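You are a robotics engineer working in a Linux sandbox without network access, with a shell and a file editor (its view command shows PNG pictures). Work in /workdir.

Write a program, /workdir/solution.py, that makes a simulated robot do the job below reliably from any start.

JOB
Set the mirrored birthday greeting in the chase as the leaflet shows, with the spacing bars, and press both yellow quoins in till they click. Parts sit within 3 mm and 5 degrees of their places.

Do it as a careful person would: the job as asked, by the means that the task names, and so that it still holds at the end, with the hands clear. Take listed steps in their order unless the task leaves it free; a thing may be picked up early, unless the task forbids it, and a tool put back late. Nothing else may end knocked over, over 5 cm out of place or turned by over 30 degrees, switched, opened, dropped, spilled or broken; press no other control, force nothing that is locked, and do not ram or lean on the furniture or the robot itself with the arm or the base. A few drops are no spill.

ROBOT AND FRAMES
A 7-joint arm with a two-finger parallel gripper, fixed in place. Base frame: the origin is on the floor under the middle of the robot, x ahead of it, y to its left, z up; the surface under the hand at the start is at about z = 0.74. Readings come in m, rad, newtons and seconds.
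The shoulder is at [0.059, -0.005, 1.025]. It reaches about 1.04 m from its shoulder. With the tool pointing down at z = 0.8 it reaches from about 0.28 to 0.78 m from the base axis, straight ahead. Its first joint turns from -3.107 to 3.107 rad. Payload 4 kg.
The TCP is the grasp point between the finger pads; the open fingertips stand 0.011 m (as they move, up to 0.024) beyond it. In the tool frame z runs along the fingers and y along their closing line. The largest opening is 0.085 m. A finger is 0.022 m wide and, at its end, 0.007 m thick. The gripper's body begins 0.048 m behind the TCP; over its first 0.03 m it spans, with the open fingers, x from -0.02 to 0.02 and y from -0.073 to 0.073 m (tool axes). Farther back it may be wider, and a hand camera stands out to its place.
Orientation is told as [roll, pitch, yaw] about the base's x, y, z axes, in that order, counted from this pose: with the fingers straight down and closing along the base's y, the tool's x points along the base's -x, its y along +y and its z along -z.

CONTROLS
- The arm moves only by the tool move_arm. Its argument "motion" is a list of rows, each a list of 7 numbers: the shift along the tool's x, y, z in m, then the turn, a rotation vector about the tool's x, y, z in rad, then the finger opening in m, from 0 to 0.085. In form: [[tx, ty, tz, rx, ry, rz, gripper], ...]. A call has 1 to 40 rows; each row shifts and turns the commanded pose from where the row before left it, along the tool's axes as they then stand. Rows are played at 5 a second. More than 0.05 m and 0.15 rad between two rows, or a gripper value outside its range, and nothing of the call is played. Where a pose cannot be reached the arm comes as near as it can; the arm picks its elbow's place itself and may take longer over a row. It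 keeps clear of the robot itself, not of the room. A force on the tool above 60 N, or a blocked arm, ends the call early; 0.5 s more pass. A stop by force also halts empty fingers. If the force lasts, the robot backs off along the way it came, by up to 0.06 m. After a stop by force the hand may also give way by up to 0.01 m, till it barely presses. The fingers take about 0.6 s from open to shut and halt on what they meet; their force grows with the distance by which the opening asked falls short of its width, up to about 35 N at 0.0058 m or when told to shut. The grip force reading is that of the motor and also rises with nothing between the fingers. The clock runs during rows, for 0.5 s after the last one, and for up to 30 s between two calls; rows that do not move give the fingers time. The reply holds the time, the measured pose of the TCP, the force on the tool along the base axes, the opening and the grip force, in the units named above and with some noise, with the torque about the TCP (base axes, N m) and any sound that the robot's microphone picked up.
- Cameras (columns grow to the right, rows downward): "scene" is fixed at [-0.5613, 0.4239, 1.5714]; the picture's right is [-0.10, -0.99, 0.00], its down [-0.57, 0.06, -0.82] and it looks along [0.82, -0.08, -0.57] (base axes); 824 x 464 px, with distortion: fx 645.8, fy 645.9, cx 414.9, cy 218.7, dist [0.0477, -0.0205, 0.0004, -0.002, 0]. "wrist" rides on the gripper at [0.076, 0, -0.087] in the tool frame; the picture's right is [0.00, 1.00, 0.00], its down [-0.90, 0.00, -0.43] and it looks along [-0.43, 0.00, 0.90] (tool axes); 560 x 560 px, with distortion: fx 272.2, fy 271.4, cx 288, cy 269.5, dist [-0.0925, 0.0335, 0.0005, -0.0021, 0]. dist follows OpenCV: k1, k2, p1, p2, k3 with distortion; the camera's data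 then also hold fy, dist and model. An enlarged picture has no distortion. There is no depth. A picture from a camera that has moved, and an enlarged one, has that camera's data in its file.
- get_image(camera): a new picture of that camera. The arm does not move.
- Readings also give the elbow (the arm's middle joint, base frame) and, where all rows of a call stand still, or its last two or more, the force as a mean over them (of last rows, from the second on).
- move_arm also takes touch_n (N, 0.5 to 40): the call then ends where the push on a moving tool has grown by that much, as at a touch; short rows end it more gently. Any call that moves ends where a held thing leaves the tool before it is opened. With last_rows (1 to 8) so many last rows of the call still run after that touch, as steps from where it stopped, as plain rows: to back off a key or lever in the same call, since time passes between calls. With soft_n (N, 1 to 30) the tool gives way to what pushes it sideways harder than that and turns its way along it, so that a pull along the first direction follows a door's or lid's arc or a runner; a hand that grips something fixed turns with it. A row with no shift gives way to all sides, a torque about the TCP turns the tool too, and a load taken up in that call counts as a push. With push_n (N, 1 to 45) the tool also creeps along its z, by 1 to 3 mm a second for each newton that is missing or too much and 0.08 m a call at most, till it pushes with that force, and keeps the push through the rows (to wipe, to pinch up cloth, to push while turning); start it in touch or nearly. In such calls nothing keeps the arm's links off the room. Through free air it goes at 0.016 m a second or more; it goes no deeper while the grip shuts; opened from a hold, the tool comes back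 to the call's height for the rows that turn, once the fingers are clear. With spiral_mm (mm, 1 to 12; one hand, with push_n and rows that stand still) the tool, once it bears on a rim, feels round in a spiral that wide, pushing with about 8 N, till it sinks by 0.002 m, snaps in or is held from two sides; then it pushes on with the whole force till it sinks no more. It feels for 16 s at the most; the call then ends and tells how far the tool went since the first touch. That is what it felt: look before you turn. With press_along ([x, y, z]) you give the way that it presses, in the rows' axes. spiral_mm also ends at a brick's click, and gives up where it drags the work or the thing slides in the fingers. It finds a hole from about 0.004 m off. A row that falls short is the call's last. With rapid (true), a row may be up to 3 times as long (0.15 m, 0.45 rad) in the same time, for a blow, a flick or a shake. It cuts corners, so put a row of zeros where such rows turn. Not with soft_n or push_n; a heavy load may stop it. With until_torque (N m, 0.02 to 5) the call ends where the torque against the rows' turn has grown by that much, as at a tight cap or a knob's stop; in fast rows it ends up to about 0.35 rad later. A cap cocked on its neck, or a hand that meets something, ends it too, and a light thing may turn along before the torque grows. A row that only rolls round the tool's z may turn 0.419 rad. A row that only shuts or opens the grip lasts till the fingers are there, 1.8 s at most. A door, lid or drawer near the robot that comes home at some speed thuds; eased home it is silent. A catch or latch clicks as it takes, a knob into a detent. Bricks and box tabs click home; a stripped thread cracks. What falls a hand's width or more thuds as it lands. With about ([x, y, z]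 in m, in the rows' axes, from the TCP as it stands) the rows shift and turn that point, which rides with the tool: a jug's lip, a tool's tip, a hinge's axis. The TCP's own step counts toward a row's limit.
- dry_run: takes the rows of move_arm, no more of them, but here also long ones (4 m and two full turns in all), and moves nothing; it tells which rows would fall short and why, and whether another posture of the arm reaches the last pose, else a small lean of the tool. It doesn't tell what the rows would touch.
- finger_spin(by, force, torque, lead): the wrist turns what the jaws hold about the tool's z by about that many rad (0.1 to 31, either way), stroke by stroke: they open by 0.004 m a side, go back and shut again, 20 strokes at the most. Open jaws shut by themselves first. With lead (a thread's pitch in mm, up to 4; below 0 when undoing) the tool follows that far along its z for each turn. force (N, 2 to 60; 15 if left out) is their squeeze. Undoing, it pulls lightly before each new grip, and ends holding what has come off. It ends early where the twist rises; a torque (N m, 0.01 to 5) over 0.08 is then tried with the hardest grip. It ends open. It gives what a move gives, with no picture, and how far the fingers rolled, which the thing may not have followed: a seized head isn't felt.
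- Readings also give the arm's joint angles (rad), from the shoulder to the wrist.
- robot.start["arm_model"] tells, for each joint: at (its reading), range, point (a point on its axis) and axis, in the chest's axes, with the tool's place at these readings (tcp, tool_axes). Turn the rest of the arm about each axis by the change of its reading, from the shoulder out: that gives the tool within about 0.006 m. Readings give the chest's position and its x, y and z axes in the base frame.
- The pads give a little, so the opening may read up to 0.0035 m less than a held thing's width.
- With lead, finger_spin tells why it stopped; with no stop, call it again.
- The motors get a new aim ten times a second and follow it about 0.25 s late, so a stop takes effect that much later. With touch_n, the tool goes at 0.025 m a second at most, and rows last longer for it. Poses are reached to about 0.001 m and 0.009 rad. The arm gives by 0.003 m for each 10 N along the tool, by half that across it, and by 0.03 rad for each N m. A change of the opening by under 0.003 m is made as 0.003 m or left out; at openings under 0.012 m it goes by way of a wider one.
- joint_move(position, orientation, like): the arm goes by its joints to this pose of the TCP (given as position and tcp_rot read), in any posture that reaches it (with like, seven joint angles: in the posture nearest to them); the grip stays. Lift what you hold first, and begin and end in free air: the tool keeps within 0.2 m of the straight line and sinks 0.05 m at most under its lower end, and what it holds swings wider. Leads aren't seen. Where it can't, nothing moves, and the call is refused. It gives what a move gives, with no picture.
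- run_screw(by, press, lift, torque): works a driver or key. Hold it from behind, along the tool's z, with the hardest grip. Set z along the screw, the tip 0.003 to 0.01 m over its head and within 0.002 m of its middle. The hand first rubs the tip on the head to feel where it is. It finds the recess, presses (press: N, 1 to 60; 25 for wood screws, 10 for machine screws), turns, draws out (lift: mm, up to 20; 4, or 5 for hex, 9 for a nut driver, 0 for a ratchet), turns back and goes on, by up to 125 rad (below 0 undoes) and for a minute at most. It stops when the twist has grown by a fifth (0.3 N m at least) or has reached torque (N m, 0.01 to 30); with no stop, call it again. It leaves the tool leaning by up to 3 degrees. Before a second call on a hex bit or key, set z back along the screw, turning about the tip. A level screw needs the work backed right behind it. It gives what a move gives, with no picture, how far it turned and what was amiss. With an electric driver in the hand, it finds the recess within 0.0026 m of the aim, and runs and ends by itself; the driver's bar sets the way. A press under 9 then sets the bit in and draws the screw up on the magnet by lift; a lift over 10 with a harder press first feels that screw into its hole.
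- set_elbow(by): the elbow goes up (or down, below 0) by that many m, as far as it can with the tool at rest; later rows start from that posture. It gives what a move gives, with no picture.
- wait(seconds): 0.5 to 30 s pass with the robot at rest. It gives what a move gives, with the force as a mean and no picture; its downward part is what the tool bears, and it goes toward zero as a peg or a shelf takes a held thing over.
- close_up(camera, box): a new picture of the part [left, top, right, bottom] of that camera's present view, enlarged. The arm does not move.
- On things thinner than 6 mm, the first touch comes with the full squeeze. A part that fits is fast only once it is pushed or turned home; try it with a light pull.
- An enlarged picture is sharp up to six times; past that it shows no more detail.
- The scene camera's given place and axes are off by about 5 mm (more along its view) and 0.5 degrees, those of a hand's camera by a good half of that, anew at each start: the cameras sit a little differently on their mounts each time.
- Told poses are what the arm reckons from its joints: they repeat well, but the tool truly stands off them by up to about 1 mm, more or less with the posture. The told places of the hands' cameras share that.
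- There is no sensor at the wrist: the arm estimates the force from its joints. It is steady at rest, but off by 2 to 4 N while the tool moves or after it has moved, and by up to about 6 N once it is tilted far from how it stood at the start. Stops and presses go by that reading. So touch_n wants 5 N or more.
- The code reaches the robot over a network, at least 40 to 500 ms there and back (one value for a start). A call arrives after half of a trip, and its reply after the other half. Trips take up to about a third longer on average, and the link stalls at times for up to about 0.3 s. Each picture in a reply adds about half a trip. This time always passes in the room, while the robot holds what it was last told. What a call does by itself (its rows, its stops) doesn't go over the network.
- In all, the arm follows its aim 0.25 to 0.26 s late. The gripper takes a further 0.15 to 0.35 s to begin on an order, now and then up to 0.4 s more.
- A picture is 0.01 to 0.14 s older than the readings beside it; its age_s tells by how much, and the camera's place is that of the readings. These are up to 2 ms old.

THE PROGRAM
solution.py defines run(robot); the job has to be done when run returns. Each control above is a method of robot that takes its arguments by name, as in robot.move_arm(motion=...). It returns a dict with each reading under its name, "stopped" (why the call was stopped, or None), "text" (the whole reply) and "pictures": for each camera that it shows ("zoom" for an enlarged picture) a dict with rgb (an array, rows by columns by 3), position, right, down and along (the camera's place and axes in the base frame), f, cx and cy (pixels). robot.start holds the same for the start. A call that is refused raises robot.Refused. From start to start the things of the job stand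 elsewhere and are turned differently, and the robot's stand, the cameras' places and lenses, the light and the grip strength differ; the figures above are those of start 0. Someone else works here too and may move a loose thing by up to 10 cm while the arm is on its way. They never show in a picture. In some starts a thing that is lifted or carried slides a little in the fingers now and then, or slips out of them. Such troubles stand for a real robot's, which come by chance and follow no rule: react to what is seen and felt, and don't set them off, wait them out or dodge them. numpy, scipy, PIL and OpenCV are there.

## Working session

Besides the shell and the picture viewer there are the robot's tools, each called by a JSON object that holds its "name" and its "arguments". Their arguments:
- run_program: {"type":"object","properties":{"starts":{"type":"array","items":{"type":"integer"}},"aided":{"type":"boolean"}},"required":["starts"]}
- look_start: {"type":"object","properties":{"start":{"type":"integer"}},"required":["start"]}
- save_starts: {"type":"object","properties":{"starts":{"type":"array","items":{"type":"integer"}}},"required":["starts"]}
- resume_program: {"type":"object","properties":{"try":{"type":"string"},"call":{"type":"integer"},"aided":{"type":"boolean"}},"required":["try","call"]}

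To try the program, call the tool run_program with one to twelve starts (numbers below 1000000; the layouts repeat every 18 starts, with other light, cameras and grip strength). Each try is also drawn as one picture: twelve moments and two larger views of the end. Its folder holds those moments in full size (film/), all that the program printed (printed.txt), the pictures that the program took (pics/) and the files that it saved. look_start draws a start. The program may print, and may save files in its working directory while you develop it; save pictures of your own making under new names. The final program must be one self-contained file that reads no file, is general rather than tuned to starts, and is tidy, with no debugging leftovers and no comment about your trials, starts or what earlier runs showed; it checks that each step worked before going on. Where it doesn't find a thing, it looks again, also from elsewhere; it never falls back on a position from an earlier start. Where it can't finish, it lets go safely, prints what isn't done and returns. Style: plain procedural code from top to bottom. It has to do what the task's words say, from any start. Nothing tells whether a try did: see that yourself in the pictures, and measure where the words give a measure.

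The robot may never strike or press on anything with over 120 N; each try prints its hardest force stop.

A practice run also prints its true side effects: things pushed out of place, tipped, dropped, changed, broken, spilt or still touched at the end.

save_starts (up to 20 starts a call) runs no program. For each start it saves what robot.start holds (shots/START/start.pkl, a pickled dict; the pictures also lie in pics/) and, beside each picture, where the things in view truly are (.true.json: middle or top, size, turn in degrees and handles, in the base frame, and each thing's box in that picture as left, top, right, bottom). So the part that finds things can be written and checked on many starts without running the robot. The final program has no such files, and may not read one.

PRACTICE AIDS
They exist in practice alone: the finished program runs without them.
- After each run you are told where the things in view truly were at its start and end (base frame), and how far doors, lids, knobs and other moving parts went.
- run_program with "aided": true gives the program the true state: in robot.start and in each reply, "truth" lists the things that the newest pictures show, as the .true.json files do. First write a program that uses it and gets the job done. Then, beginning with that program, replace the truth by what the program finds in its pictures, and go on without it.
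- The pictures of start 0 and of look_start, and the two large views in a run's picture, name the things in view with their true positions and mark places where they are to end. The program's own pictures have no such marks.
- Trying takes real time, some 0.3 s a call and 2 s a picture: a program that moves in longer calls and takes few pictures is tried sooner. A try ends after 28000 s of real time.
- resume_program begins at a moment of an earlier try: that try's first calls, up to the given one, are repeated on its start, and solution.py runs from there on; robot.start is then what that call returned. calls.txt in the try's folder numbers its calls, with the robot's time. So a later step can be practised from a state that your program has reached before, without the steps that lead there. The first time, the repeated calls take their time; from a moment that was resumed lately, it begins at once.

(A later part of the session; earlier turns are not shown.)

```bash
cd /workdir/dev; cat p3_search.py p4_arm.py p5_look.py
```

```text
# ---------------------------------------------------------------- searching pictures for things

CELL = 1.5 * MM
SURE, PLAUSIBLE = 0.55, 0.2  # merits of a fit


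def colour_map(view, colour, known):
    """How much each pixel has a colour, and which pixels are neither fingers nor one of the known boxes."""
    blur = 0.6 * MM * view["f"] / (view["pose"][1][2] - S["table"])
    image = cv2.GaussianBlur(view["image"], (0, 0), blur)
    if colour == "grey":
        slopes = np.gradient(np.log(image + 10), axis=(0, 1))
        value = ramp(norm(np.hypot(*slopes)) * blur, 0.008, 0.07)
    else:
        value = ramp(likeness(image, colour), 0.05, 0.7)
    return value, view["mask"] * uncovered(view, known)


def level_grid(middle, count, cell, height):
    ticks = (np.arange(count) - (count - 1) / 2) * cell
    return np.stack([*np.meshgrid(middle[0] + ticks, middle[1] + ticks), np.full((count, count), height)], -1)


def plan_of(views, maps, grid):
    """The mean of the views' colour maps at the points of a grid, where more than one view holds them."""
    total, count = np.zeros((2, *grid.shape[:2]), np.float32)
    for view, (value, unknown) in zip(views, maps):
        pixels = project(view, grid)
        total += sample(value * unknown, pixels) * framed(view, pixels)
        count += framed(view, pixels)
    return total / np.maximum(count, 1) * (count >= min(2, len(views)))


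def peaks(answer, least, width):
    return list(zip(*np.nonzero((answer > least) & (answer == cv2.dilate(answer, np.ones((width, width)))))))


def template(kind, R):
    """Weights that answer to the top of a level shape in a plan of its colour (of edges, if it is grey)."""
    half, drawn = SHAPES[kind]["half"][:2], SHAPES[kind]["drawn"]
    reach = np.ceil(abs(R[:2, :2]) @ half / CELL).astype(int) + 4

    def mask(polygons, width=0):
        canvas = np.zeros(2 * reach[::-1] + 1, np.uint8)
        corners = [np.int32((polygon @ R[:2, :2].T / CELL + reach) * 16) for polygon in polygons]
        if width:
            cv2.polylines(canvas, corners, True, 1, width, shift=4)
        else:
            cv2.fillPoly(canvas, corners, 1, shift=4)
        return np.float32(canvas / canvas.sum())

    def grown(length):
        return [oblong(-1, 1, -1, 1) * (half + length)]

    if SHAPES[kind]["colour"] == "grey":
        return 1.2 * (mask(grown(0) + drawn, 1) - mask(grown(-4 * MM) + grown(5 * MM), 1))
    return mask(grown(-CELL)) - 0.8 * mask(grown(4.5 * MM), 2)


def level_poses(kind, views, maps, middle, span, levels):
    """Rough poses of a bar or the chase in a square, the likeliest first."""
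    half, least, found, kept = SHAPES[kind]["half"], 0.1 if SHAPES[kind]["colour"] == "grey" else 0.25, [], []
    grids = [level_grid(middle, int(span / CELL), CELL, level + 2 * half[2]) for level in levels]
    plans = [(grid, plan) for grid in grids for plan in [plan_of(views, maps, grid)] if plan.sum() > 100]
    for angle in np.arange(0, np.pi, 4.5 * MM / norm(half)) if plans else ():
        weights = template(kind, about_z(angle))
        for grid, plan in plans:
            answer = cv2.filter2D(plan, -1, weights, borderType=cv2.BORDER_CONSTANT)
            found += [(answer[at], angle, grid[at] - half[2] * UP) for at in peaks(answer, least, 15)]
    for _, angle, centre in sorted(found, key=lambda guess: -guess[0]):
        if len(kept) < 5 and not any(norm(centre - other) < 8 * MM and abs(angle - its) < 0.15 for its, other in kept):
            kept.append((angle, centre))
    return [(about_z(angle + spin), centre) for angle, centre in kept for spin in (0, np.pi)[:1 + (kind == "chase")]]


def patches_of(views, maps, middle, span):
    """The middles of patches of a colour that have the size of a block, the strongest first."""
    grid = level_grid(middle, int(span / CELL), CELL, S["table"] + 0.02)
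    plan = cv2.morphologyEx(plan_of(views, maps, grid), cv2.MORPH_CLOSE, np.ones((9, 9)))
    broad = cv2.morphologyEx(cv2.GaussianBlur(plan, (0, 0), 4), cv2.MORPH_OPEN, np.ones((37, 37)))
    answer = cv2.GaussianBlur(cv2.morphologyEx(plan - broad, cv2.MORPH_OPEN, np.ones((5, 5))), (0, 0), 4)
    return [grid[at] for at in sorted(peaks(answer, 0.4, 13), key=lambda at: -answer[at])]


@lru_cache(maxsize=None)
def ways_to_lie(kind):
    """Turns in which a small part may lie, level or leaning; its unmarked spots so turned; their faces and areas."""
    shape, compass = SHAPES[kind], [about_z(step * np.pi / 12) for step in range(24)]
    leans = [LEVEL] + [turn(0.42 * about_z(step * np.pi / 3)[0]) for step in range(6)]
    turns = np.array([lean @ R for lean in leans for R in compass]
                     + [R @ turn(axis * np.pi) for axis in (X / 2, Y / 2, X) for R in compass], np.float32)
    area = np.prod(shape["half"]) / (abs(shape["normals"]) @ shape["half"]) / (shape["normals"] @ shape["normals"].T > 0).sum(0)
    plain = (shape["normals"][:, 2] < 1) | (sample(shape["stamp"], on_stamp(shape["spots"][None]))[0] < 0.4)
    return turns, turns @ np.float32(shape["spots"][plain].T), np.float32(shape["normals"][plain].T * area[plain])


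def small_poses(kinds, views, maps, middle, highest):
    """Rough kinds and poses of a small part near a point: those that explain most of its colour in the views."""
    cell, size, play = 2.5 * MM, 24, 9
    heights = np.arange(S["table"] + 7 * MM, highest + 0.02, 3.5 * MM)
    gains = dict.fromkeys(kinds, 0)
    for view, (value, unknown) in zip(views, maps):
        ray, gain = np.float32(unit(view["pose"][1] - middle)), (2 * value - 1) * unknown
        plans = np.array([sample(gain, project(view, level_grid(middle, size + play - 1, cell, z))) for z in heights])
        windows = np.lib.stride_tricks.sliding_window_view(plans, (size, size), (1, 2)).reshape(-1, size * size)
        for kind in gains:
            turns, spots, faces = ways_to_lie(kind)
            at = np.clip((spots[:, :2] - spots[:, 2:] * (ray[:2] / ray[2])[:, None]) / cell + size / 2, 0, size - 1).astype(int)
            index = (np.arange(len(turns))[:, None] * size + at[:, 1]) * size + at[:, 0]
            shown = np.bincount(index.ravel(), np.maximum(ray @ turns @ faces, 0).ravel(), len(turns) * size * size)
            gains[kind] = gains[kind] + np.float32(shown.reshape(len(turns), -1)) @ windows.T
    centres = np.array([level_grid(middle, play, cell, z) for z in heights]).reshape(-1, 3)
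    found = []
    for kind, gain in gains.items():
        turns = ways_to_lie(kind)[0]
        foot = centres[:, 2] - (abs(turns[:, 2]) @ SHAPES[kind]["half"])[:, None]
        gain = gain * (foot > S["table"] - 3 * MM) * (foot < highest + 3 * MM)
        for group in (turns[:, 2, 2] > 0.95, abs(turns[:, 2, 2] - 0.9) < 0.05, turns[:, 2, 2] < 0.5):
            i, j = np.unravel_index(np.argmax(gain * group[:, None]), gain.shape)
            found.append((gain[i, j], kind, (turn(turn_vector(turns[i])), centres[j])))
    return [guess[1:] for guess in sorted(found, key=lambda guess: -guess[0])[:5]]


def is_upright(kind, R):
    return max(R[2] @ twin[:, 2] for twin in SHAPES[kind]["same"]) > 0.72


def in_view(kind, pose, views):
    """The share of a thing's corners that at least two of the views frame."""
    corners = corners_of(body(kind, pose))
    return (sum(framed(view, project(view, corners)) for view in views) >= min(2, len(views))).mean()


def agreement(kind, pose, views, boxes):
    return match(kind, pose, views, boxes) * ramp(misfit(kind, pose, views, boxes), 0.55, 0.0)


def appraised(kind, pose, views, radii, boxes, held_by=FREE):
    """A thing fitted to the views, with its merit from 0 to 1; lying the right way up is the likelier case."""
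    boxes = near(boxes, pose[1], SHAPES[kind]["half"].max() + 0.03)
    if kind == "silver bar" and held_by is FREE:  # its top alone doesn't tell how it is rolled
        across = unit(np.cross(UP, pose[0][:, 0]))
        pose = np.c_[pose[0][:, 0], across, np.cross(pose[0][:, 0], across)], pose[1]
        held_by = stiffness([0.02, 0.02, 0.02, 1e-3, 1, 1], pose[0])
    pose = fit(kind, pose, views, radii, held_by, boxes)
    merit = agreement(kind, pose, views, boxes)
    merit *= 1.0 if is_upright(kind, pose[0]) else 0.93 if pose[0][2, 2] > -0.7 else 0.85
    merit *= ramp(bottom(body(kind, pose)) - S["table"], -0.012, -0.005) * ramp(in_view(kind, pose, views), 0.2, 0.7)
    return {"kind": kind, "pose": pose, "merit": merit}


def is_sure(thing):
    """A bare or narrow face also fits a part of a larger block, so it has to fit better to convince."""
    plain = thing["kind"] == "I" or not is_upright(thing["kind"], thing["pose"][0])
    return thing["merit"] > SURE + 0.1 * plain


def best_of(things):
    return max(things, key=lambda thing: thing["merit"])


def reconsidered(thing, kinds, views, boxes):
    """The best reading of a box that was found: of all the kinds, and their turns, that would about fill it."""
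    (R, centre), shape = thing["pose"], SHAPES[thing["kind"]]
    close, readings = near(boxes, centre, shape["half"].max() + 0.03), []
    for kind in sorted({thing["kind"], *kinds}):
        for Q in SHAPES[kind]["turns"]:
            change = abs(Q) @ SHAPES[kind]["half"] - shape["half"]
            if SHAPES[kind]["colour"] == shape["colour"] and abs(change).max() < 2.8 * MM:
                readings.append((misfit(kind, (R @ Q, centre), views, close) + 10 * norm(change), kind, R @ Q))
    readings.sort(key=lambda reading: reading[0])
    return best_of([thing] + [appraised(kind, (Q, centre), views, NEAR, boxes) for _, kind, Q in readings[:4]])


def identified(guesses, kinds, views, boxes):
    """The best thing that comes of some rough kinds and poses."""
    things = []
    for kind, pose in guesses:
        things.append(appraised(kind, pose, views, WIDE, boxes))
        if is_sure(things[-1]):
            break
    thing = best_of(things)
    return reconsidered(thing, kinds, views, boxes) if thing["merit"] > 0.1 else thing


def bodies(things):
    return [body(thing["kind"], thing["pose"]) for thing in things]


def overlaps(kind, pose, boxes, depth=3 * MM):
    return bool(boxes) and gaps([body(kind, pose, False)], boxes).min() < -depth


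def search(kinds, views, middle, span, levels, fixtures, known):
    """Things of these kinds in a square, apart from the known ones; fixtures and known things are boxes."""
    found = []
    for colour in ("red", "brown", "yellow", "wood", "grey"):
        wanted, tried = sorted({kind for kind in kinds if SHAPES[kind]["colour"] == colour}), []
        for _ in range(2 if colour in ("wood", "yellow") else 1) if wanted else ():
            maps = [colour_map(view, colour, known + bodies(filter(is_sure, found))) for view in views]
            if "bar" in wanted[0]:
                groups = [[(wanted[0], pose) for pose in level_poses(wanted[0], views, maps, middle, span, levels)]]
            else:
                points = [point for point in patches_of(views, maps, middle, span)
                          if not near(S["tall"], point, 5 * MM) and all(norm(point - other) > 0.01 for other in tried)]
                tried += points
                groups = (small_poses(wanted, views, maps, point, max(levels)) for point in points)
            for guesses in filter(None, groups):
                found.append(identified(guesses, wanted, views, fixtures + known + bodies(filter(is_sure, found))))
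    return found


def without_clashes(things, boxes):
    """The plausible things, the best first, but for those that would stand inside a better one or a box."""
    kept = []
    for thing in sorted(things, key=lambda thing: -thing["merit"]):
        if thing["merit"] > PLAUSIBLE and not overlaps(thing["kind"], thing["pose"], boxes + bodies(kept), 4 * MM):
            kept.append(thing)
    return kept


def near(boxes, point, distance):
    return [box for box in boxes if norm(np.maximum(abs((point - box[1]) @ box[0]) - box[2], 0)) < distance]


def find_mats(views, middle, span):
    cell = span / 400
    grid = level_grid(middle, 400, cell, S["table"] + MAT)
    plan = plan_of(views, [colour_map(view, "green", []) for view in views], grid)
    green = cv2.morphologyEx(np.uint8(plan > 0.55), cv2.MORPH_OPEN, np.ones((3, 3)))
    green = cv2.morphologyEx(green, cv2.MORPH_CLOSE, np.ones((int(0.045 / cell),) * 2))
    mats = []
    for contour in sorted(cv2.findContours(green, cv2.RETR_EXTERNAL, cv2.CHAIN_APPROX_SIMPLE)[0], key=cv2.contourArea)[::-1]:
        centre, size, angle = cv2.minAreaRect(contour)
        if cv2.contourArea(contour) * cell ** 2 > 0.008 and max(size) * cell < 0.33:
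            mats.append((about_z(np.radians(angle)), grid[0, 0] + [*np.multiply(centre, cell), -MAT / 2],
                         np.array([*np.multiply(size, cell / 2) + 4 * MM, MAT / 2])))
    return mats[:2]


def raised_points(views):
    """Features that two views share, where they stand well above the table."""
    sift, features, points = cv2.SIFT_create(contrastThreshold=0.015), [], []
    for view in views:
        keys, codes = sift.detectAndCompute(np.uint8(view["image"].mean(-1)), view["mask"])
        rays = np.c_[(cv2.KeyPoint_convert(keys) - view["centre"]) / view["f"], np.ones(len(keys))]
        features.append((view["pose"][1], unit(rays @ view["pose"][0].T), codes))
    for (a, rays_a, codes_a), (b, rays_b, codes_b) in combinations(features, 2):
        for best, second in cv2.BFMatcher().knnMatch(codes_a, codes_b, k=2):
            u, v = rays_a[best.queryIdx], rays_b[best.trainIdx]
            lengths = np.linalg.lstsq(np.c_[u, -v], b - a, rcond=None)[0]
            p, q = a + lengths[0] * u, b + lengths[1] * v
            if best.distance < 0.8 * second.distance and norm(p - q) < 4 * MM and 0.04 < p[2] - S["table"] < 0.3:
                points.append(p)
    return np.array(points).reshape(-1, 3)


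def find_leaflet(views):
    """A box round the leaflet and its stand, from the plane that its print lies in."""
    points, dice = raised_points(views), np.random.default_rng(0)
    if len(points) < 12:
        return None
    trios = points[dice.integers(len(points), size=(400, 3))]
    normals = unit(np.cross(trios[:, 1] - trios[:, 0], trios[:, 2] - trios[:, 0]))
    close = (abs(points @ normals.T - (trios[:, 0] * normals).sum(-1)) < 4 * MM) & (norm(normals[:, :2]) > 0.3)
    points = points[close[:, np.argmax(close.sum(0))]]
    middle = np.median(points, axis=0)
    points = points[norm(points - middle) < 0.35]
    if len(points) < 12:
        return None
    normal = np.linalg.svd(points - points.mean(0), full_matrices=False)[2][2]
    normal *= np.sign(normal[2])
    across = unit(np.cross(UP, normal))
    pose = np.c_[across, np.cross(normal, across), normal], points.mean(0)
    low, high = np.percentile((points - pose[1]) @ across, [1, 99])
    foot = (S["table"] - pose[1][2]) / pose[0][2, 1]
    spare = max(0.03, (0.47 - high + low) / 2)
    return box_between(pose, [low - spare, foot, -0.15], [high + spare, foot + 0.33, 5 * MM])


# ---------------------------------------------------------------- moving the arm

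SHOULDER = np.array([0.06, 0.0, 1.025])
UPPER_ARM, FOREARM, HAND = 0.4208, 0.3143, 0.3095
CLEAR = 0.05  # the hand and its load travel this far over the table


def call(control, **arguments):
    reply = S["reply"] = getattr(S["robot"], control)(**arguments)
    S["tool"] = S["aim"] = tool_pose(reply)
    if "snap" in str(reply.get("heard")):
        S["clicks"].append(S["tool"][1])
    if S["held"] and reply["width"] < S["held"]["width"] - 6 * MM:
        lose_load()
    return reply


def lose_load():
    """Notes that the load has left the fingers, and where it is likely to lie now."""
    kind, (R, centre) = S["held"]["kind"], joined(S["tool"], S["held"]["pose"])
    print(f"The {name_of(kind)} slipped out of the fingers.")
    S["things"].append({"kind": kind, "pose": (R, centre * [1, 1, 0] + (S["table"] + 0.017) * UP), "merit": SURE})
    S["held"] = None


def tool_pose(reply):
    return Rotation.from_euler("xyz", reply["tcp_rot"]).as_matrix() @ DOWN, np.array(reply["position"], float)


def tool_axes(heading, lean=(0, 0, 0)):
    return turn(lean) @ about_z(heading) @ DOWN


def heading_of(R):
    q = Rotation.from_matrix(R @ DOWN).as_quat()
    return wrap(2 * np.arctan2(q[2], q[3]))


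def lean_of(R):
    return turn_vector(R @ DOWN @ about_z(-heading_of(R)))


def outward(point):
    return unit((point - SHOULDER) * [1, 1, 0])


def bearing(point):
    return np.arctan2(*outward(point)[1::-1])


def wrist_turn(pose, slack=0.0):
    """The angle of the last joint at a pose of the tool, with the elbow up; None if the pose is out of reach."""
    wrist = pose[1] - HAND * pose[0][:, 2] - SHOULDER
    distance, toward = norm(wrist), unit(wrist)
    if distance > 0.727 - slack or norm(wrist[:2]) < 0.22 + slack or distance < 0.3 + slack:
        return None
    along = (UPPER_ARM ** 2 - FOREARM ** 2 + distance ** 2) / (2 * distance)
    forearm = unit(wrist - along * toward - np.sqrt(UPPER_ARM ** 2 - along ** 2) * unit(UP - toward[2] * toward))
    hinge = np.cross(forearm, pose[0][:, 2])
    if not -0.33 + 5 * slack < forearm @ pose[0][:, 2] < 0.96 - 2 * slack or hinge @ np.cross(UP, toward) < 0:
        return None
    return np.arctan2(hinge @ pose[0][:, 0], -hinge @ pose[0][:, 1])


def awkwardness(pose):
    """A cost that grows as the last joint nears its stop; None if the pose is out of reach."""
    angle = wrist_turn(pose, 0.008)
    return None if angle is None else 0.03 * abs(angle) + 0.4 * ramp(abs(angle), 2.6, 3.1)


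def line(start, end, step=0.033, angle=0.14, laps=0):
    """Poses at most a row apart, after the start and up to the end; laps adds full turns about the vertical."""
    heading, leans = heading_of(start[0]), (lean_of(start[0]), lean_of(end[0]))
    swing = wrap(heading_of(end[0]) - heading) + 2 * np.pi * laps
    count = np.ceil(max(1, norm(end[1] - start[1]) / step, (abs(swing) + norm(leans[1] - leans[0])) / angle))
    return [(tool_axes(heading + t * swing, leans[0] + t * (leans[1] - leans[0])), start[1] + t * (end[1] - start[1]))
            for t in np.arange(1, count + 1) / count]


def play(poses, rest=0, **options):
    """Runs the tool through poses.  False if it was stopped, fell short or lost its load."""
    poses, held = list(poses) + [poses[-1]] * rest, S["held"]
    for first in range(0, len(poses), 40):
        batch = poses[first:first + 40]
        rows = [[*map(float, (q - p) @ R), *map(float, turn_vector(R.T @ Q)), float(S["opening"])]
                for (R, p), (Q, q) in zip([S["aim"]] + batch, batch)]
        stopped = call("move_arm", motion=rows, **options)["stopped"]
        if stopped or S["held"] is not held or not is_at(batch[-1], 0.01, 0.05):
            return False
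        (R, p), (Q, q) = batch[-1], S["tool"]  # rows start from the pose last asked for; the reading only tempers that
        trust = 0.3 + 0.7 * ramp(norm(q - p), 1.5 * MM, 3 * MM)
        S["aim"] = turn(trust * turn_vector(Q @ R.T)) @ R, p + trust * (q - p)
    return True


def is_at(pose, distance, angle):
    return norm(S["tool"][1] - pose[1]) < distance and norm(turn_vector(S["tool"][0].T @ pose[0])) < angle


def move(pose, step=0.033, **options):
    return play(line(S["tool"], pose, step), **options)


def set_fingers(opening):
    S["opening"] = np.clip(opening, 0, OPEN)
    play([S["aim"]], rest=2)
    return S["reply"]["width"]


def clearance(pose, opening, boxes):
    """The least room between the hand and some boxes; its body is given more than its fingers."""
    return (gaps(hand_boxes(pose, opening), boxes).min(1) - 4 * MM * (np.arange(12) > 7)).min()


def moving_boxes(pose):
    held = S["held"]
    if held:
        return hand_boxes(pose, held["width"]) + [body(held["kind"], joined(pose, held["pose"]))]
    return hand_boxes(pose, S["opening"])


def lifted(pose):
    """The pose, raised till the hand and its load pass over everything that lies on the table."""
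    lowest = min(centre[2] - abs(R[2]) @ half for R, centre, half in moving_boxes(pose))
    return shifted(pose, max(0.0, S["table"] + CLEAR - lowest) * UP)


def is_passable(pose, slack=0.0):
    return wrist_turn(pose, slack) is not None and (
        not S["tall"] or gaps(moving_boxes(pose), S["tall"]).min() > 4 * MM + slack)


def best_line(start, end, last_joint):
    """The line between two poses that keeps the last joint best within its range, and that joint's final angle."""
    options = []
    for laps in (0, -1, 1):
        poses = line(start, end, laps=laps)
        angles = [wrist_turn(pose) for pose in poses]
        track = np.unwrap([last_joint] + [angle for angle in angles if angle is not None])
        options.append((max(abs(track[-1]) - 3.05, 0) + 0.05 * abs(track[-1] - track[0]), poses, track[-1]))
    return min(options, key=lambda option: option[0])[1:]


def route(goal):
    """Poses that lead up from the tool, across to the goal past the leaflet, and down to it; None if there are none."""
    start, end = lifted(S["tool"]), lifted(goal)
    for pull in (0.0, 0.06, 0.14, 0.24):
        corners = [shifted(pose, -pull * outward(pose[1]) * ramp(norm((pose[1] - SHOULDER)[:2]), 0.25, 0.5))
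                   for pose in (start, end)]
        if pull == 0.24:
            corners = [(tool_axes(heading_of(R)), SHOULDER + 0.45 * outward(p) + 0.05 * UP) for R, p in (start, end)]
        across, last_joint = [start], S["reply"]["joint angles"][6]
        for corner in corners * bool(pull) + [end]:
            poses, last_joint = best_line(across[-1], corner, last_joint)
            across += [lifted(pose) for pose in poses]
        if all(is_passable(pose) for pose in across[1:-1]):
            return line(S["tool"], start, 0.015) + across + line(end, goal, 0.02)
    return None


def travel(goal, rest=0):
    poses, held = route(goal), S["held"]
    if poses is None or not play(poses, rest):
        return False
    _, shoulder, swivel, *_ = S["reply"]["joint angles"]
    if abs(np.sin(swivel) * np.sin(shoulder)) > 0.25:
        call("set_elbow", by=0.3)
    return S["held"] is held


def rise():
    """Draws the hand up between the planes of its pads, till it is clear of the things on the table."""
    return move(shifted(S["tool"], (lifted(S["tool"])[1] - S["tool"][1])[2] * way_up(S["tool"])), 0.008)


def way_up(pose):
    """The steepest direction along the pads, of a length that gains one unit of height."""
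    way = UP - pose[0][2, 1] * pose[0][:, 1]
    return way / way[2]


def reach_down(pose, opening):
    """Brings the empty fingers to a pose from above.  False, with the hand drawn back, if they meet something."""
    S["opening"] = opening
    above = shifted(pose, (S["table"] + 0.036 - min(map(bottom, finger_boxes(pose, opening)))) * way_up(pose))
    if above[1][2] < pose[1][2] + 0.012:
        above = shifted(pose, 0.012 * way_up(pose))
    if not travel(above):
        return False
    if abs(S["reply"]["width"] - opening) > MM:
        set_fingers(opening)
    if move(pose, 3 * MM, touch_n=7):
        return True
    rise()
    return False


# ---------------------------------------------------------------- looking round

def snap(points):
    """An enlarged picture from the hand's camera that frames the points."""
    lens = S["lens"]
    local = (np.array(points) - S["tool"][1]) @ S["tool"][0] - CAMERA_AT
    matrix = np.array([[lens["f"], 0, lens["cx"]], [0, lens["f"], lens["cy"]], [0, 0, 1]])
    pixels = cv2.projectPoints(local @ CAMERA_AXES, np.zeros(3), np.zeros(3), matrix, lens.get("dist"))[0][:, 0]
    size = min(lens["rgb"].shape[:2])
    pixels = np.clip(pixels, 0, size)
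    half = max(size / 12, np.ptp(pixels, axis=0).max() / 2)
    middle = np.clip((pixels.min(0) + pixels.max(0)) / 2, half, size - half)
    reply = S["robot"].close_up(camera="wrist", box=[int(round(edge)) for edge in (*middle - half, *middle + half)])
    return view_of(reply["pictures"]["zoom"], finger_boxes(S["tool"], S["held"]["width"] if S["held"] else S["reply"]["width"]))


def viewpoint(target, distance, heading, side, ahead=0.12, lean=0.0):
    """A pose of the tool whose camera has the target in view, from one side; it leans as far as reach asks for."""
    axis = np.cross(outward(target), UP)
    for more in sorted(np.arange(-0.5, 0.85, 0.1), key=abs):
        for flip in (1, -1):
            R = tool_axes(heading + np.pi * (flip < 0), (lean + more) * axis)
            pose = R, target - R @ (distance * np.array([-ahead, flip * side, 1]) + CAMERA_AT)
            if is_passable(pose, 0.01) and lifted(pose)[1][2] < pose[1][2] + 0.01:
                return lifted(pose)
    return None


def look(target, span, distance, stations):
    """Pictures of a square round the target, one from each station: the heading and offsets of a viewpoint."""
    views, S["opening"] = [], OPEN
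    for station in stations:
        pose = viewpoint(target, distance, *station)
        if pose and travel(pose, rest=2):
            views.append(snap([target + sign * axis * span / 2 for axis in pose[0].T[:2] for sign in (-1, 1)]))
    return views


def pair(heading, side):
    return [(heading, -side), (heading, side)]


def overview():
    """Finds the mats, the leaflet and, roughly, the chase in a sweep of wide pictures."""
    views = []
    for reach in (0.62, 0.5):
        for angle in np.linspace(-1.0, 1.45, 8)[::1 - 2 * bool(views)]:
            target = SHOULDER * X + reach * about_z(angle)[0] * [1, -1, 0] + S["table"] * UP
            views += look(target, 1.2, 0.48, [(angle + np.pi, 0.0, 0.0, 0.4)])
        S["white"] = np.median([table_tint(view) for view in views], axis=0)
        leaflet, S["mats"] = find_leaflet(views), find_mats(views, 0.4 * X + 0.1 * Y, 1.9)
        S["tall"] = [leaflet] if leaflet else []
        if leaflet and len(S["mats"]) == 2:
            return views
    return views if S["mats"] else []


def find_chase(views, middle, span):
    """The pose of the chase in a square, or None."""
    maps = [colour_map(view, "grey", []) for view in views]
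    poses = [fit("chase", pose, views, (8, 6, *WIDE), LYING)
             for pose in level_poses("chase", views, maps, middle, span, [S["table"]])]
    merits = [match("chase", pose, views) for pose in poses]
    return poses[np.argmax(merits)] if max(merits, default=0) > 0.15 else None


def gauge():
    """Sets the camera's mounting right by the empty chase, and takes the height of the table by touch."""
    middle, base = S["chase"][1], bearing(S["chase"][1])
    views = look(middle, 0.28, 0.27, pair(base - 1.2, 0.4) + [(base + np.pi, 0.0, 0.12, 0.5)] + pair(base + 1.2, 0.4))
    if len(views) < 3:
        return False
    S["chase"] = calibrate(S["chase"], views, (10, 8, 6, 5, 4, 3, 2, 1.4, 1, 1), stiffness([0.02] * 3 + [1e-4, 1e-4, 1]))
    if match("chase", S["chase"], views) < 0.5:
        return False
    heading = work_heading()
    for spin in (np.pi, 0):
        views += look(S["chase"][1], 0.26, 0.17, pair(heading + spin, 0.3))
    S["opening"] = 0.03
    floor = S["chase"][1] + (FLOOR - SHAPES["chase"]["half"][2]) * UP
    touching = tool_axes(heading), floor + fingertip(S["opening"]) * UP
    if not travel(shifted(touching, 0.012 * UP)):
        return False
    if move(shifted(touching, -0.012 * UP), MM, touch_n=6):
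        return False
    S["table"] = S["tool"][1][2] - fingertip(S["reply"]["width"]) - FLOOR
    move(shifted(touching, 0.02 * UP))
    centre = S["chase"][1] * [1, 1, 0] + (S["table"] + SHAPES["chase"]["half"][2]) * UP
    S["chase"] = calibrate((S["chase"][0], centre), views, (3, 2, 1.4, 1, 1, 0.7, 0.7), LYING)
    S["mats"] = [(R, centre * [1, 1, 0] + (S["table"] + MAT / 2) * UP, half) for R, centre, half in S["mats"]]
    return match("chase", S["chase"], views) > 0.5


def work_heading():
    """The heading of the tool along the rows that suits the arm and keeps the camera off the leaflet."""
    R, centre = S["chase"]
    options = []
    for heading in np.arctan2(R[1, 0], R[0, 0]) + np.array([0, np.pi]):
        poses = [(tool_axes(heading), centre + R @ [*corner, 0.025]) for corner in oblong(-0.09, 0.09, -0.05, 0.05)]
        costs = [awkwardness(pose) if is_passable(pose, 0.008) else 2 for pose in poses]
        options.append((sum(costs), heading))
    return min(options)[1]
```

```bash
cd /workdir/dev; cat p6_things.py p7_grip.py
```

```text
# ---------------------------------------------------------------- keeping track of the parts

def fixtures():
    return chase_boxes(S["chase"]) + S["mats"]


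def obstacles(point, distance, apart=None):
    """The table and the boxes of all else near a point, apart from one thing."""
    table = LEVEL, (S["table"] - 0.1) * UP, np.array([2, 2, 0.1])
    others = bodies(thing for thing in S["things"] if thing is not apart)
    return [table] + near(fixtures() + S["tall"] + others, point, distance)


def in_chase(pose):
    return joined(inverse(S["chase"]), pose)


def is_over_chase(point):
    return all(abs((point - S["chase"][1]) @ S["chase"][0])[:2] < SHAPES["chase"]["half"][:2])


def follow_chase(pose):
    """Takes a new pose of the chase; what lies in it goes along."""
    change = joined(pose, inverse(S["chase"]))
    for thing in S["things"]:
        if is_over_chase(thing["pose"][1]):
            thing["pose"] = joined(change, thing["pose"])
    S["chase"] = pose


def laid_flat(kind, pose, level):
    R, centre = pose
    upward = np.argmax(abs(R[2]))
    return (turn_between(R[:, upward] * np.sign(R[2, upward]), UP) @ R,
            centre * [1, 1, 0] + (level + SHAPES[kind]["half"][upward]) * UP)


def refitted(thing, kinds, views, span):
    """A thing as new views show it.  In the chase it most likely lies flat on the floor."""
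    kind, pose = thing["kind"], thing["pose"]
    boxes = fixtures() + bodies(other for other in S["things"] if other is not thing)
    free = appraised(kind, pose, views, WIDE, boxes)
    if is_over_chase(pose[1]):
        flat = best_of(appraised(kind, laid_flat(kind, start, S["table"] + FLOOR), views, NEAR, boxes, LYING)
                       for start in (pose, free["pose"]))
        if flat["merit"] > max(free["merit"] - 0.08, 0.4):
            return dict(flat, merit=flat["merit"] + 0.2)
    elif span > 1.5 * thing.get("span", span) and free["merit"] > 0.3 and norm(free["pose"][1] - pose[1]) < 5 * MM:
        return thing  # it hasn't moved, and was seen better before
    return dict(reconsidered(free, kinds, views, boxes) if free["merit"] > 0.1 else free, span=span)


def revise(views, middle, span):
    """Brings the list of things up to date with some views of a square."""
    kinds = [kind for kind, holder in zip(KIT, holders()) if is_over_chase(middle) or not holder]
    kept, again = [], []
    for thing in S["things"]:
        centre = thing["pose"][1]
        seen = (len(views) > 1 and in_view(thing["kind"], thing["pose"], views) > 0.7
                and abs(centre - middle)[:2].max() < span / 2 and is_over_chase(centre) <= is_over_chase(middle))
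        (again if seen else kept).append(refitted(thing, kinds, views, span) if seen else thing)
    if len(views) > 1:
        known = kept + list(filter(is_sure, again))
        kinds = [kind for kind in kinds if "bar" not in kind
                 or not any(thing["kind"] == kind and thing["merit"] > 0.4 for thing in known)]
        levels = [FLOOR, FLOOR + 0.023] if is_over_chase(middle) else [0, MAT]
        again += search(kinds, views, middle, span, S["table"] + np.array(levels), fixtures(), bodies(known))
    S["things"] = kept + without_clashes(again, fixtures() + S["tall"] + bodies(kept))


def scan(middle, span):
    base = bearing(middle)
    stations = pair(base - np.pi / 2, 0.3) * int(span > 0.4) + pair(base + np.pi, 0.3)[::-1]
    revise(look(middle, span, 0.9 * span, stations), middle, span)


def examine(lead):
    """Looks closely at where a thing should be, from more sides while its face is in doubt.  Gives what lies there."""
    (R, centre), shape = lead["pose"], SHAPES[lead["kind"]]
    along = R[:, int(lead["kind"] == "red bar")]
    heading = bearing(centre) + np.pi + wrap(2 * (np.arctan2(along[1], along[0]) - bearing(centre))) / 2
    span, views = 0.1 + 2 * shape["half"].max(), []
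    for stations in (pair(heading, 0.42), pair(heading + np.pi / 2, 0.7), pair(heading, 0.8)):
        views += look(centre, span, 0.1 + 0.62 * span, stations)
        revise(views, centre, span)
        there = [thing for thing in S["things"]
                 if SHAPES[thing["kind"]]["colour"] == shape["colour"] and norm(thing["pose"][1] - centre) < span / 5]
        if not there:
            scan(centre, span + 0.2)
            return None
        thing = min(there, key=lambda thing: norm(thing["pose"][1] - centre))
        facing = [unit(view["pose"][1] - centre) @ thing["pose"][0][:, 2] for view in views]
        if len(views) > 1 and is_sure(thing) and (max(facing) > 0.45 or "bar" in thing["kind"]):
            return thing
    return thing if len(views) > 1 and thing["merit"] > 0.35 else None


def search_areas():
    """Squares that cover the table round the mats and the chase: wide ones first, then closer ones."""
    middles, close = [mat[1] for mat in S["mats"]] + [S["chase"][1]], []
    for shift in sorted(product((-0.18, 0, 0.18), (-0.18, 0, 0.18), [0]), key=lambda shift: norm(np.array(shift))):
        close += [middle + shift for middle in middles if not near(S["tall"], middle + shift, MM)
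                  and all(norm(middle + shift - other) > 0.12 for other in close)]
    return [(middle, 0.56) for middle in middles[:-1]] + [(middle, 0.3) for middle in close]


def find(kind):
    """A loose part of this kind, just seen from close by, or a block that has to be turned up to be read; else None."""
    examined = []

    def may_be(thing):
        return thing["kind"] == kind or kind in TYPE and thing["kind"] in TYPE and turns_left(thing["kind"], thing["pose"][0])

    for area in [None] + search_areas():
        if area:
            scan(*area)
        for _ in KIT:
            leads = [thing for thing in loose_things() if all(norm(thing["pose"][1] - point) > 8 * MM for point in examined)
                     and (may_be(thing) or kind in TYPE and thing["kind"] in TYPE and thing["merit"] < 0.68)
                     and (thing["kind"] == kind or thing["merit"] > 0.33)]
            if not leads:
                break
            lead = max(leads, key=lambda thing: thing["merit"] if thing["kind"] == kind else -abs(thing["merit"] - 0.48))
            examined.append(lead["pose"][1])
            thing = examine(lead)
            if thing and may_be(thing):
                return thing
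    return None


def inspect_chase():
    """Measures the chase and what lies in it.  False if the chase isn't to be found."""
    for _ in range(3):
        middle, boxes = S["chase"][1], bodies(S["things"])
        views = look(middle, 0.27, 0.25, pair(work_heading(), 0.3))
        pose = fit("chase", S["chase"], views, WIDE, LYING, boxes)
        if len(views) > 1 and match("chase", pose, views, boxes) > 0.45:
            follow_chase(pose)
            before, count = list(S["things"]), sum(map(bool, holders()))
            revise(views, pose[1], 0.27)
            if sum(map(bool, holders())) < count:
                S["things"] = before
                revise(views + look(pose[1], 0.27, 0.25, pair(work_heading() + np.pi, 0.3)), pose[1], 0.27)
            return True
        follow_chase(find_chase(look(middle, 0.5, 0.45, pair(bearing(middle) + np.pi, 0.3)), middle, 0.5) or S["chase"])
    return False


# ---------------------------------------------------------------- taking a part and laying it aside

def either_way(*values):
    return [0] + [sign * value for value in values for sign in (1, -1)]


def turns_left(kind, R):
    """How many quarter turns a part is from lying the right way up."""
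    return round(1 - max(R[2] @ twin[:, 2] for twin in SHAPES[kind]["same"]))


def grips(kind, pose):
    """Ways to hold a part, the most natural first: a cost, the pose of the tool, and the load that it then has."""
    half, upward, found = SHAPES[kind]["half"], np.argmax(abs(pose[0][2])), []
    top = np.sign(pose[0][2, upward]) * LEVEL[upward]
    for across, sign, pitch in product(range(3), (1, -1), either_way(0.26, 0.52, 0.79, 1.05)):
        if across == upward or half[across] > 0.03:
            continue
        along, width, y = 3 - upward - across, 2 * half[across], sign * LEVEL[across]
        z = turn(pitch * y) @ -top
        axes = np.c_[np.cross(y, z), y, z]
        for offset, depth in product(either_way(0.004, 0.02, 0.038), np.array([10, 8, 6.5, 5, 3, 1.5, 0, -1.4]) * MM):
            tip, bite = (half[upward] - depth) * top + offset * LEVEL[along], depth + 0.009 * abs(np.sin(pitch))
            if abs(offset) > half[along] - 3 * MM or bite < 4.9 * MM:
                continue
            grip = axes, tip - fingertip(width) * z
            load = inverse(grip)
            end_hidden = "bar" in kind and not 0.018 < load[1][0] + half[along] * np.cos(pitch) < 0.105
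            cost = (0.5 * abs(pitch) + (3 if kind == "silver bar" else 0.3) * abs(offset) / half[along]
                    + 60 * max(0.01 - bite, 0) + 0.6 * end_hidden + 0.3 * (width > 0.04))
            found += [(cost + 2 * abs(roll), grip, tip, roll * LEVEL[along],
                       {"kind": kind, "pose": load, "width": width, "askew": abs(roll)})
                      for roll in either_way(0.15, 0.3, 0.4)]
    for cost, grip, tip, roll, held in sorted(found, key=lambda option: option[0]):
        yield cost, joined(pose, joined((turn(roll), tip - turn(roll) @ tip), grip)), held


def best_grip(thing, use):
    """The pose, opening and load of the best grip on a thing for which use(load) has a plan; None if there is none."""
    boxes, own = obstacles(thing["pose"][1], 0.25, thing), [body(thing["kind"], thing["pose"])]
    least, best = np.inf, None
    for cost, pose, held in grips(thing["kind"], thing["pose"]):
        if cost > least:
            break
        strain = awkwardness(pose)
        if strain is None or wrist_turn(shifted(pose, 0.05 * UP), 3 * MM) is None:
            continue
        shut = clearance(pose, held["width"], boxes)
        if shut < MM:
            continue
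        room, opening = max((min(shut, clearance(pose, held["width"] + spare, boxes + own)) + spare / 100,
                             held["width"] + spare) for spare in (0.018, 0.012, 0.006))
        cost += strain + 0.5 * ramp(room, 5 * MM, MM) + 0.3 * sum(
            norm(pose[1] - p) < 8 * MM and norm(turn_vector(R.T @ pose[0])) < 0.1 for R, p in S["missed"])
        plan = room > MM and cost < least and use(held)
        if plan and cost + plan[0] < least:
            least, best = cost + plan[0], (pose, opening, held)
    return best


def pick(thing, pose, opening, held):
    """Takes a thing and lifts it.  False, with the hand empty, if it wasn't there as expected."""
    if reach_down(pose, opening):
        if -4.5 * MM < set_fingers(0) - held["width"] < 2 * MM + 0.014 * held["askew"]:
            S["things"] = [other for other in S["things"] if other is not thing]
            S["held"] = held
            rise()
            return bool(S["held"])
        set_fingers(opening)
        rise()
    print(f"The grip on the {name_of(held['kind'])} missed.")
    S["missed"].append(pose)
    return False


def check_load():
    """Measures how the load sits in the fingers.  Gives the picture of that, or None if it isn't clear."""
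    held, tool = S["held"], S["tool"]
    kind, pose = held["kind"], joined(tool, held["pose"])
    view = snap(corners_of((*pose, SHAPES[kind]["half"] + 0.025)))
    boxes = near(fixtures() + bodies(S["things"]), pose[1], 0.12)
    held_by = stiffness([0.01, 0.001, 0.003, 0.005, 0.15, 0.02], tool[0])
    tip, fits = fingertip(held["width"]) * UP, []
    for pitch, shift in product(either_way(0.07, 0.2, 0.4), either_way(0.006, 0.012)):
        slid = joined((turn(pitch * Y), tip - turn(pitch * Y) @ tip + shift * X), held["pose"])
        fitted = fit(kind, joined(tool, slid), [view], WIDE if fits else WIDE[4:], held_by, boxes)
        doubt = 0.3 * ramp(roughness(kind, fitted, [view], boxes), 0.2, 0.5) + 0.04 * bool(pitch or shift)
        fits.append((agreement(kind, fitted, [view], boxes) - doubt, fitted))
        if fits[-1][0] > 0.7 and "bar" not in kind:
            break
    merit, pose = max(fits, key=lambda option: option[0])
    if merit < 0.3:
        return None
    held["pose"] = joined(inverse(tool), pose)
    return view


def free_spots(but):
    """Points on the mats with their costs, the freest and handiest first."""
    others, spots = bodies(S["things"]) + S["tall"], []
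    for (R, centre, half), x, y in product(S["mats"], *[np.linspace(-1, 1, 7)] * 2):
        point = centre + R @ ((half - [0.03, 0.03, 0]) * [x, y, 1])
        crowding = sum(0.15 * len(near(others, point, distance)) for distance in (0.03, 0.05, 0.08))
        if all(norm(point - other) > 0.04 for other in but):
            spots.append((crowding + 2 * abs(norm((point - SHOULDER)[:2]) - 0.56) + 0.5 * norm(point - S["tool"][1]), point))
    return sorted(spots, key=lambda spot: spot[0])


def releases(held, turns):
    """Poses over a spot from which a load settles that many quarter turns from the right way up; with their falls.

    A bar can't be turned about its length between the fingers, so it is let go tipped, and topples the rest of the way.
    """
    kind, half, grip = held["kind"], SHAPES[held["kind"]]["half"], inverse(held["pose"])
    table = [(LEVEL, -0.1 * UP, np.array([1, 1, 0.1]))]
    for tip, up in product(either_way(0.75) if "bar" in kind else [0], (*LEVEL, *-LEVEL)):
        flat = turn_between(up, UP) if up[2] >= 0 else turn(np.pi * X)
        R = flat @ turn(tip * LEVEL[np.argmax(half)])
        if turns_left(kind, flat) == turns and abs(flat[2]) @ half < 0.02 and (R @ grip[0])[2, 2] < -0.4:
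            lying = R, abs(R[2]) @ half * UP
            room = clearance(joined(lying, grip), held["width"] + (0.003 if tip else 0.008), table)
            if tip or room > MM:
                fall = max(0.5 * MM - room, 0) + 6 * MM * S["topples"] * bool(tip)
                yield shifted(lying, fall * UP), fall


def rest_for(held, turns, spots):
    """A cost, a pose of the tool and a spot for laying a load down that many quarter turns from the right way up.

    A part on its side is best laid facing across the arm, since the wrist can lean that way for the next turn.
    """
    kind, grip = held["kind"], inverse(held["pose"])
    for (lying, fall), (cost, spot) in product(releases(held, turns), spots[:25]):
        boxes = [box for box in obstacles(spot, 0.25) if box[1][2] + box[2][2] > spot[2] + MM]
        parts = [joined((about_z(step * np.pi / 6), spot), lying) for step in range(12)]
        strains = [(strain + 0.7 * abs(part[0][:, 2] @ outward(spot)), step)
                   for step, part in enumerate(parts) for strain in [awkwardness(joined(part, grip))] if strain is not None]
        for strain, step in sorted(strains):
            pose = joined(parts[step], grip)
            if (wrist_turn(shifted(pose, 0.05 * UP), 5 * MM) is not None and is_on_mat(body(kind, parts[step]))
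                    and (not boxes or not overlaps(kind, parts[step], boxes, -8 * MM)
                         and clearance(pose, held["width"] + 0.012, boxes) > 2 * MM)):
                return 0.3 * (cost - spots[0][0]) + strain + 200 * fall, pose, spot
    return None


def is_on_mat(box):
    return any((abs((corners_of(box) - centre) @ R)[:, :2] < half[:2] - 4 * MM).all() for R, centre, half in S["mats"])


def let_go(level):
    """Opens the fingers as far as there is room, so that the load settles on a level, and draws them up."""
    held, S["held"] = S["held"], None
    pose = joined(S["tool"], held["pose"])
    boxes = obstacles(pose[1], 0.15)
    spares = [spare for spare in (0.012, 0.007) if clearance(S["tool"], held["width"] + spare, boxes) > 0.5 * MM]
    set_fingers(held["width"] + max(spares, default=0.003))
    S["things"].append({"kind": held["kind"], "pose": laid_flat(held["kind"], pose, level), "merit": SURE})
    S["topples"] += "bar" in held["kind"] and abs(pose[0][2]).max() < 0.85
    rise()


def lay_aside():
    """Lays the load on a free spot of a mat, as nearly the right way up as the grip allows."""
    blocked = []
    while S["held"]:
        check_load()
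        spots = free_spots(blocked)
        plan = next(filter(None, (rest_for(S["held"], turns, spots) for turns in range(3))), None)
        if plan and len(blocked) < 4:
            blocked.append(plan[2])
            if not travel(shifted(plan[1], 0.03 * UP)):
                continue
            move(shifted(plan[1], -2.5 * MM * UP), 2 * MM, touch_n=6)
            if S["tool"][1][2] > plan[1][1][2] + 5 * MM:
                rise()
                continue
        else:
            move(shifted(S["tool"], (S["table"] - min(map(bottom, moving_boxes(S["tool"])))) * UP), 2 * MM, touch_n=6)
        if S["held"]:
            let_go(S["table"] + MAT)


def take(thing, use):
    """Picks a thing up for a use, or else so that it can be laid down better.  None if no grip is free."""
    turns, spots = turns_left(thing["kind"], thing["pose"][0]), free_spots([])
    uses = [use] * bool(use and not turns) + [
        lambda held, left=left: rest_for(held, left, spots) for left in range(max(turns - 1, 0), turns + 1)]
    grip = next(filter(None, (best_grip(thing, use) for use in uses)), None)
    return grip and pick(thing, *grip)
```

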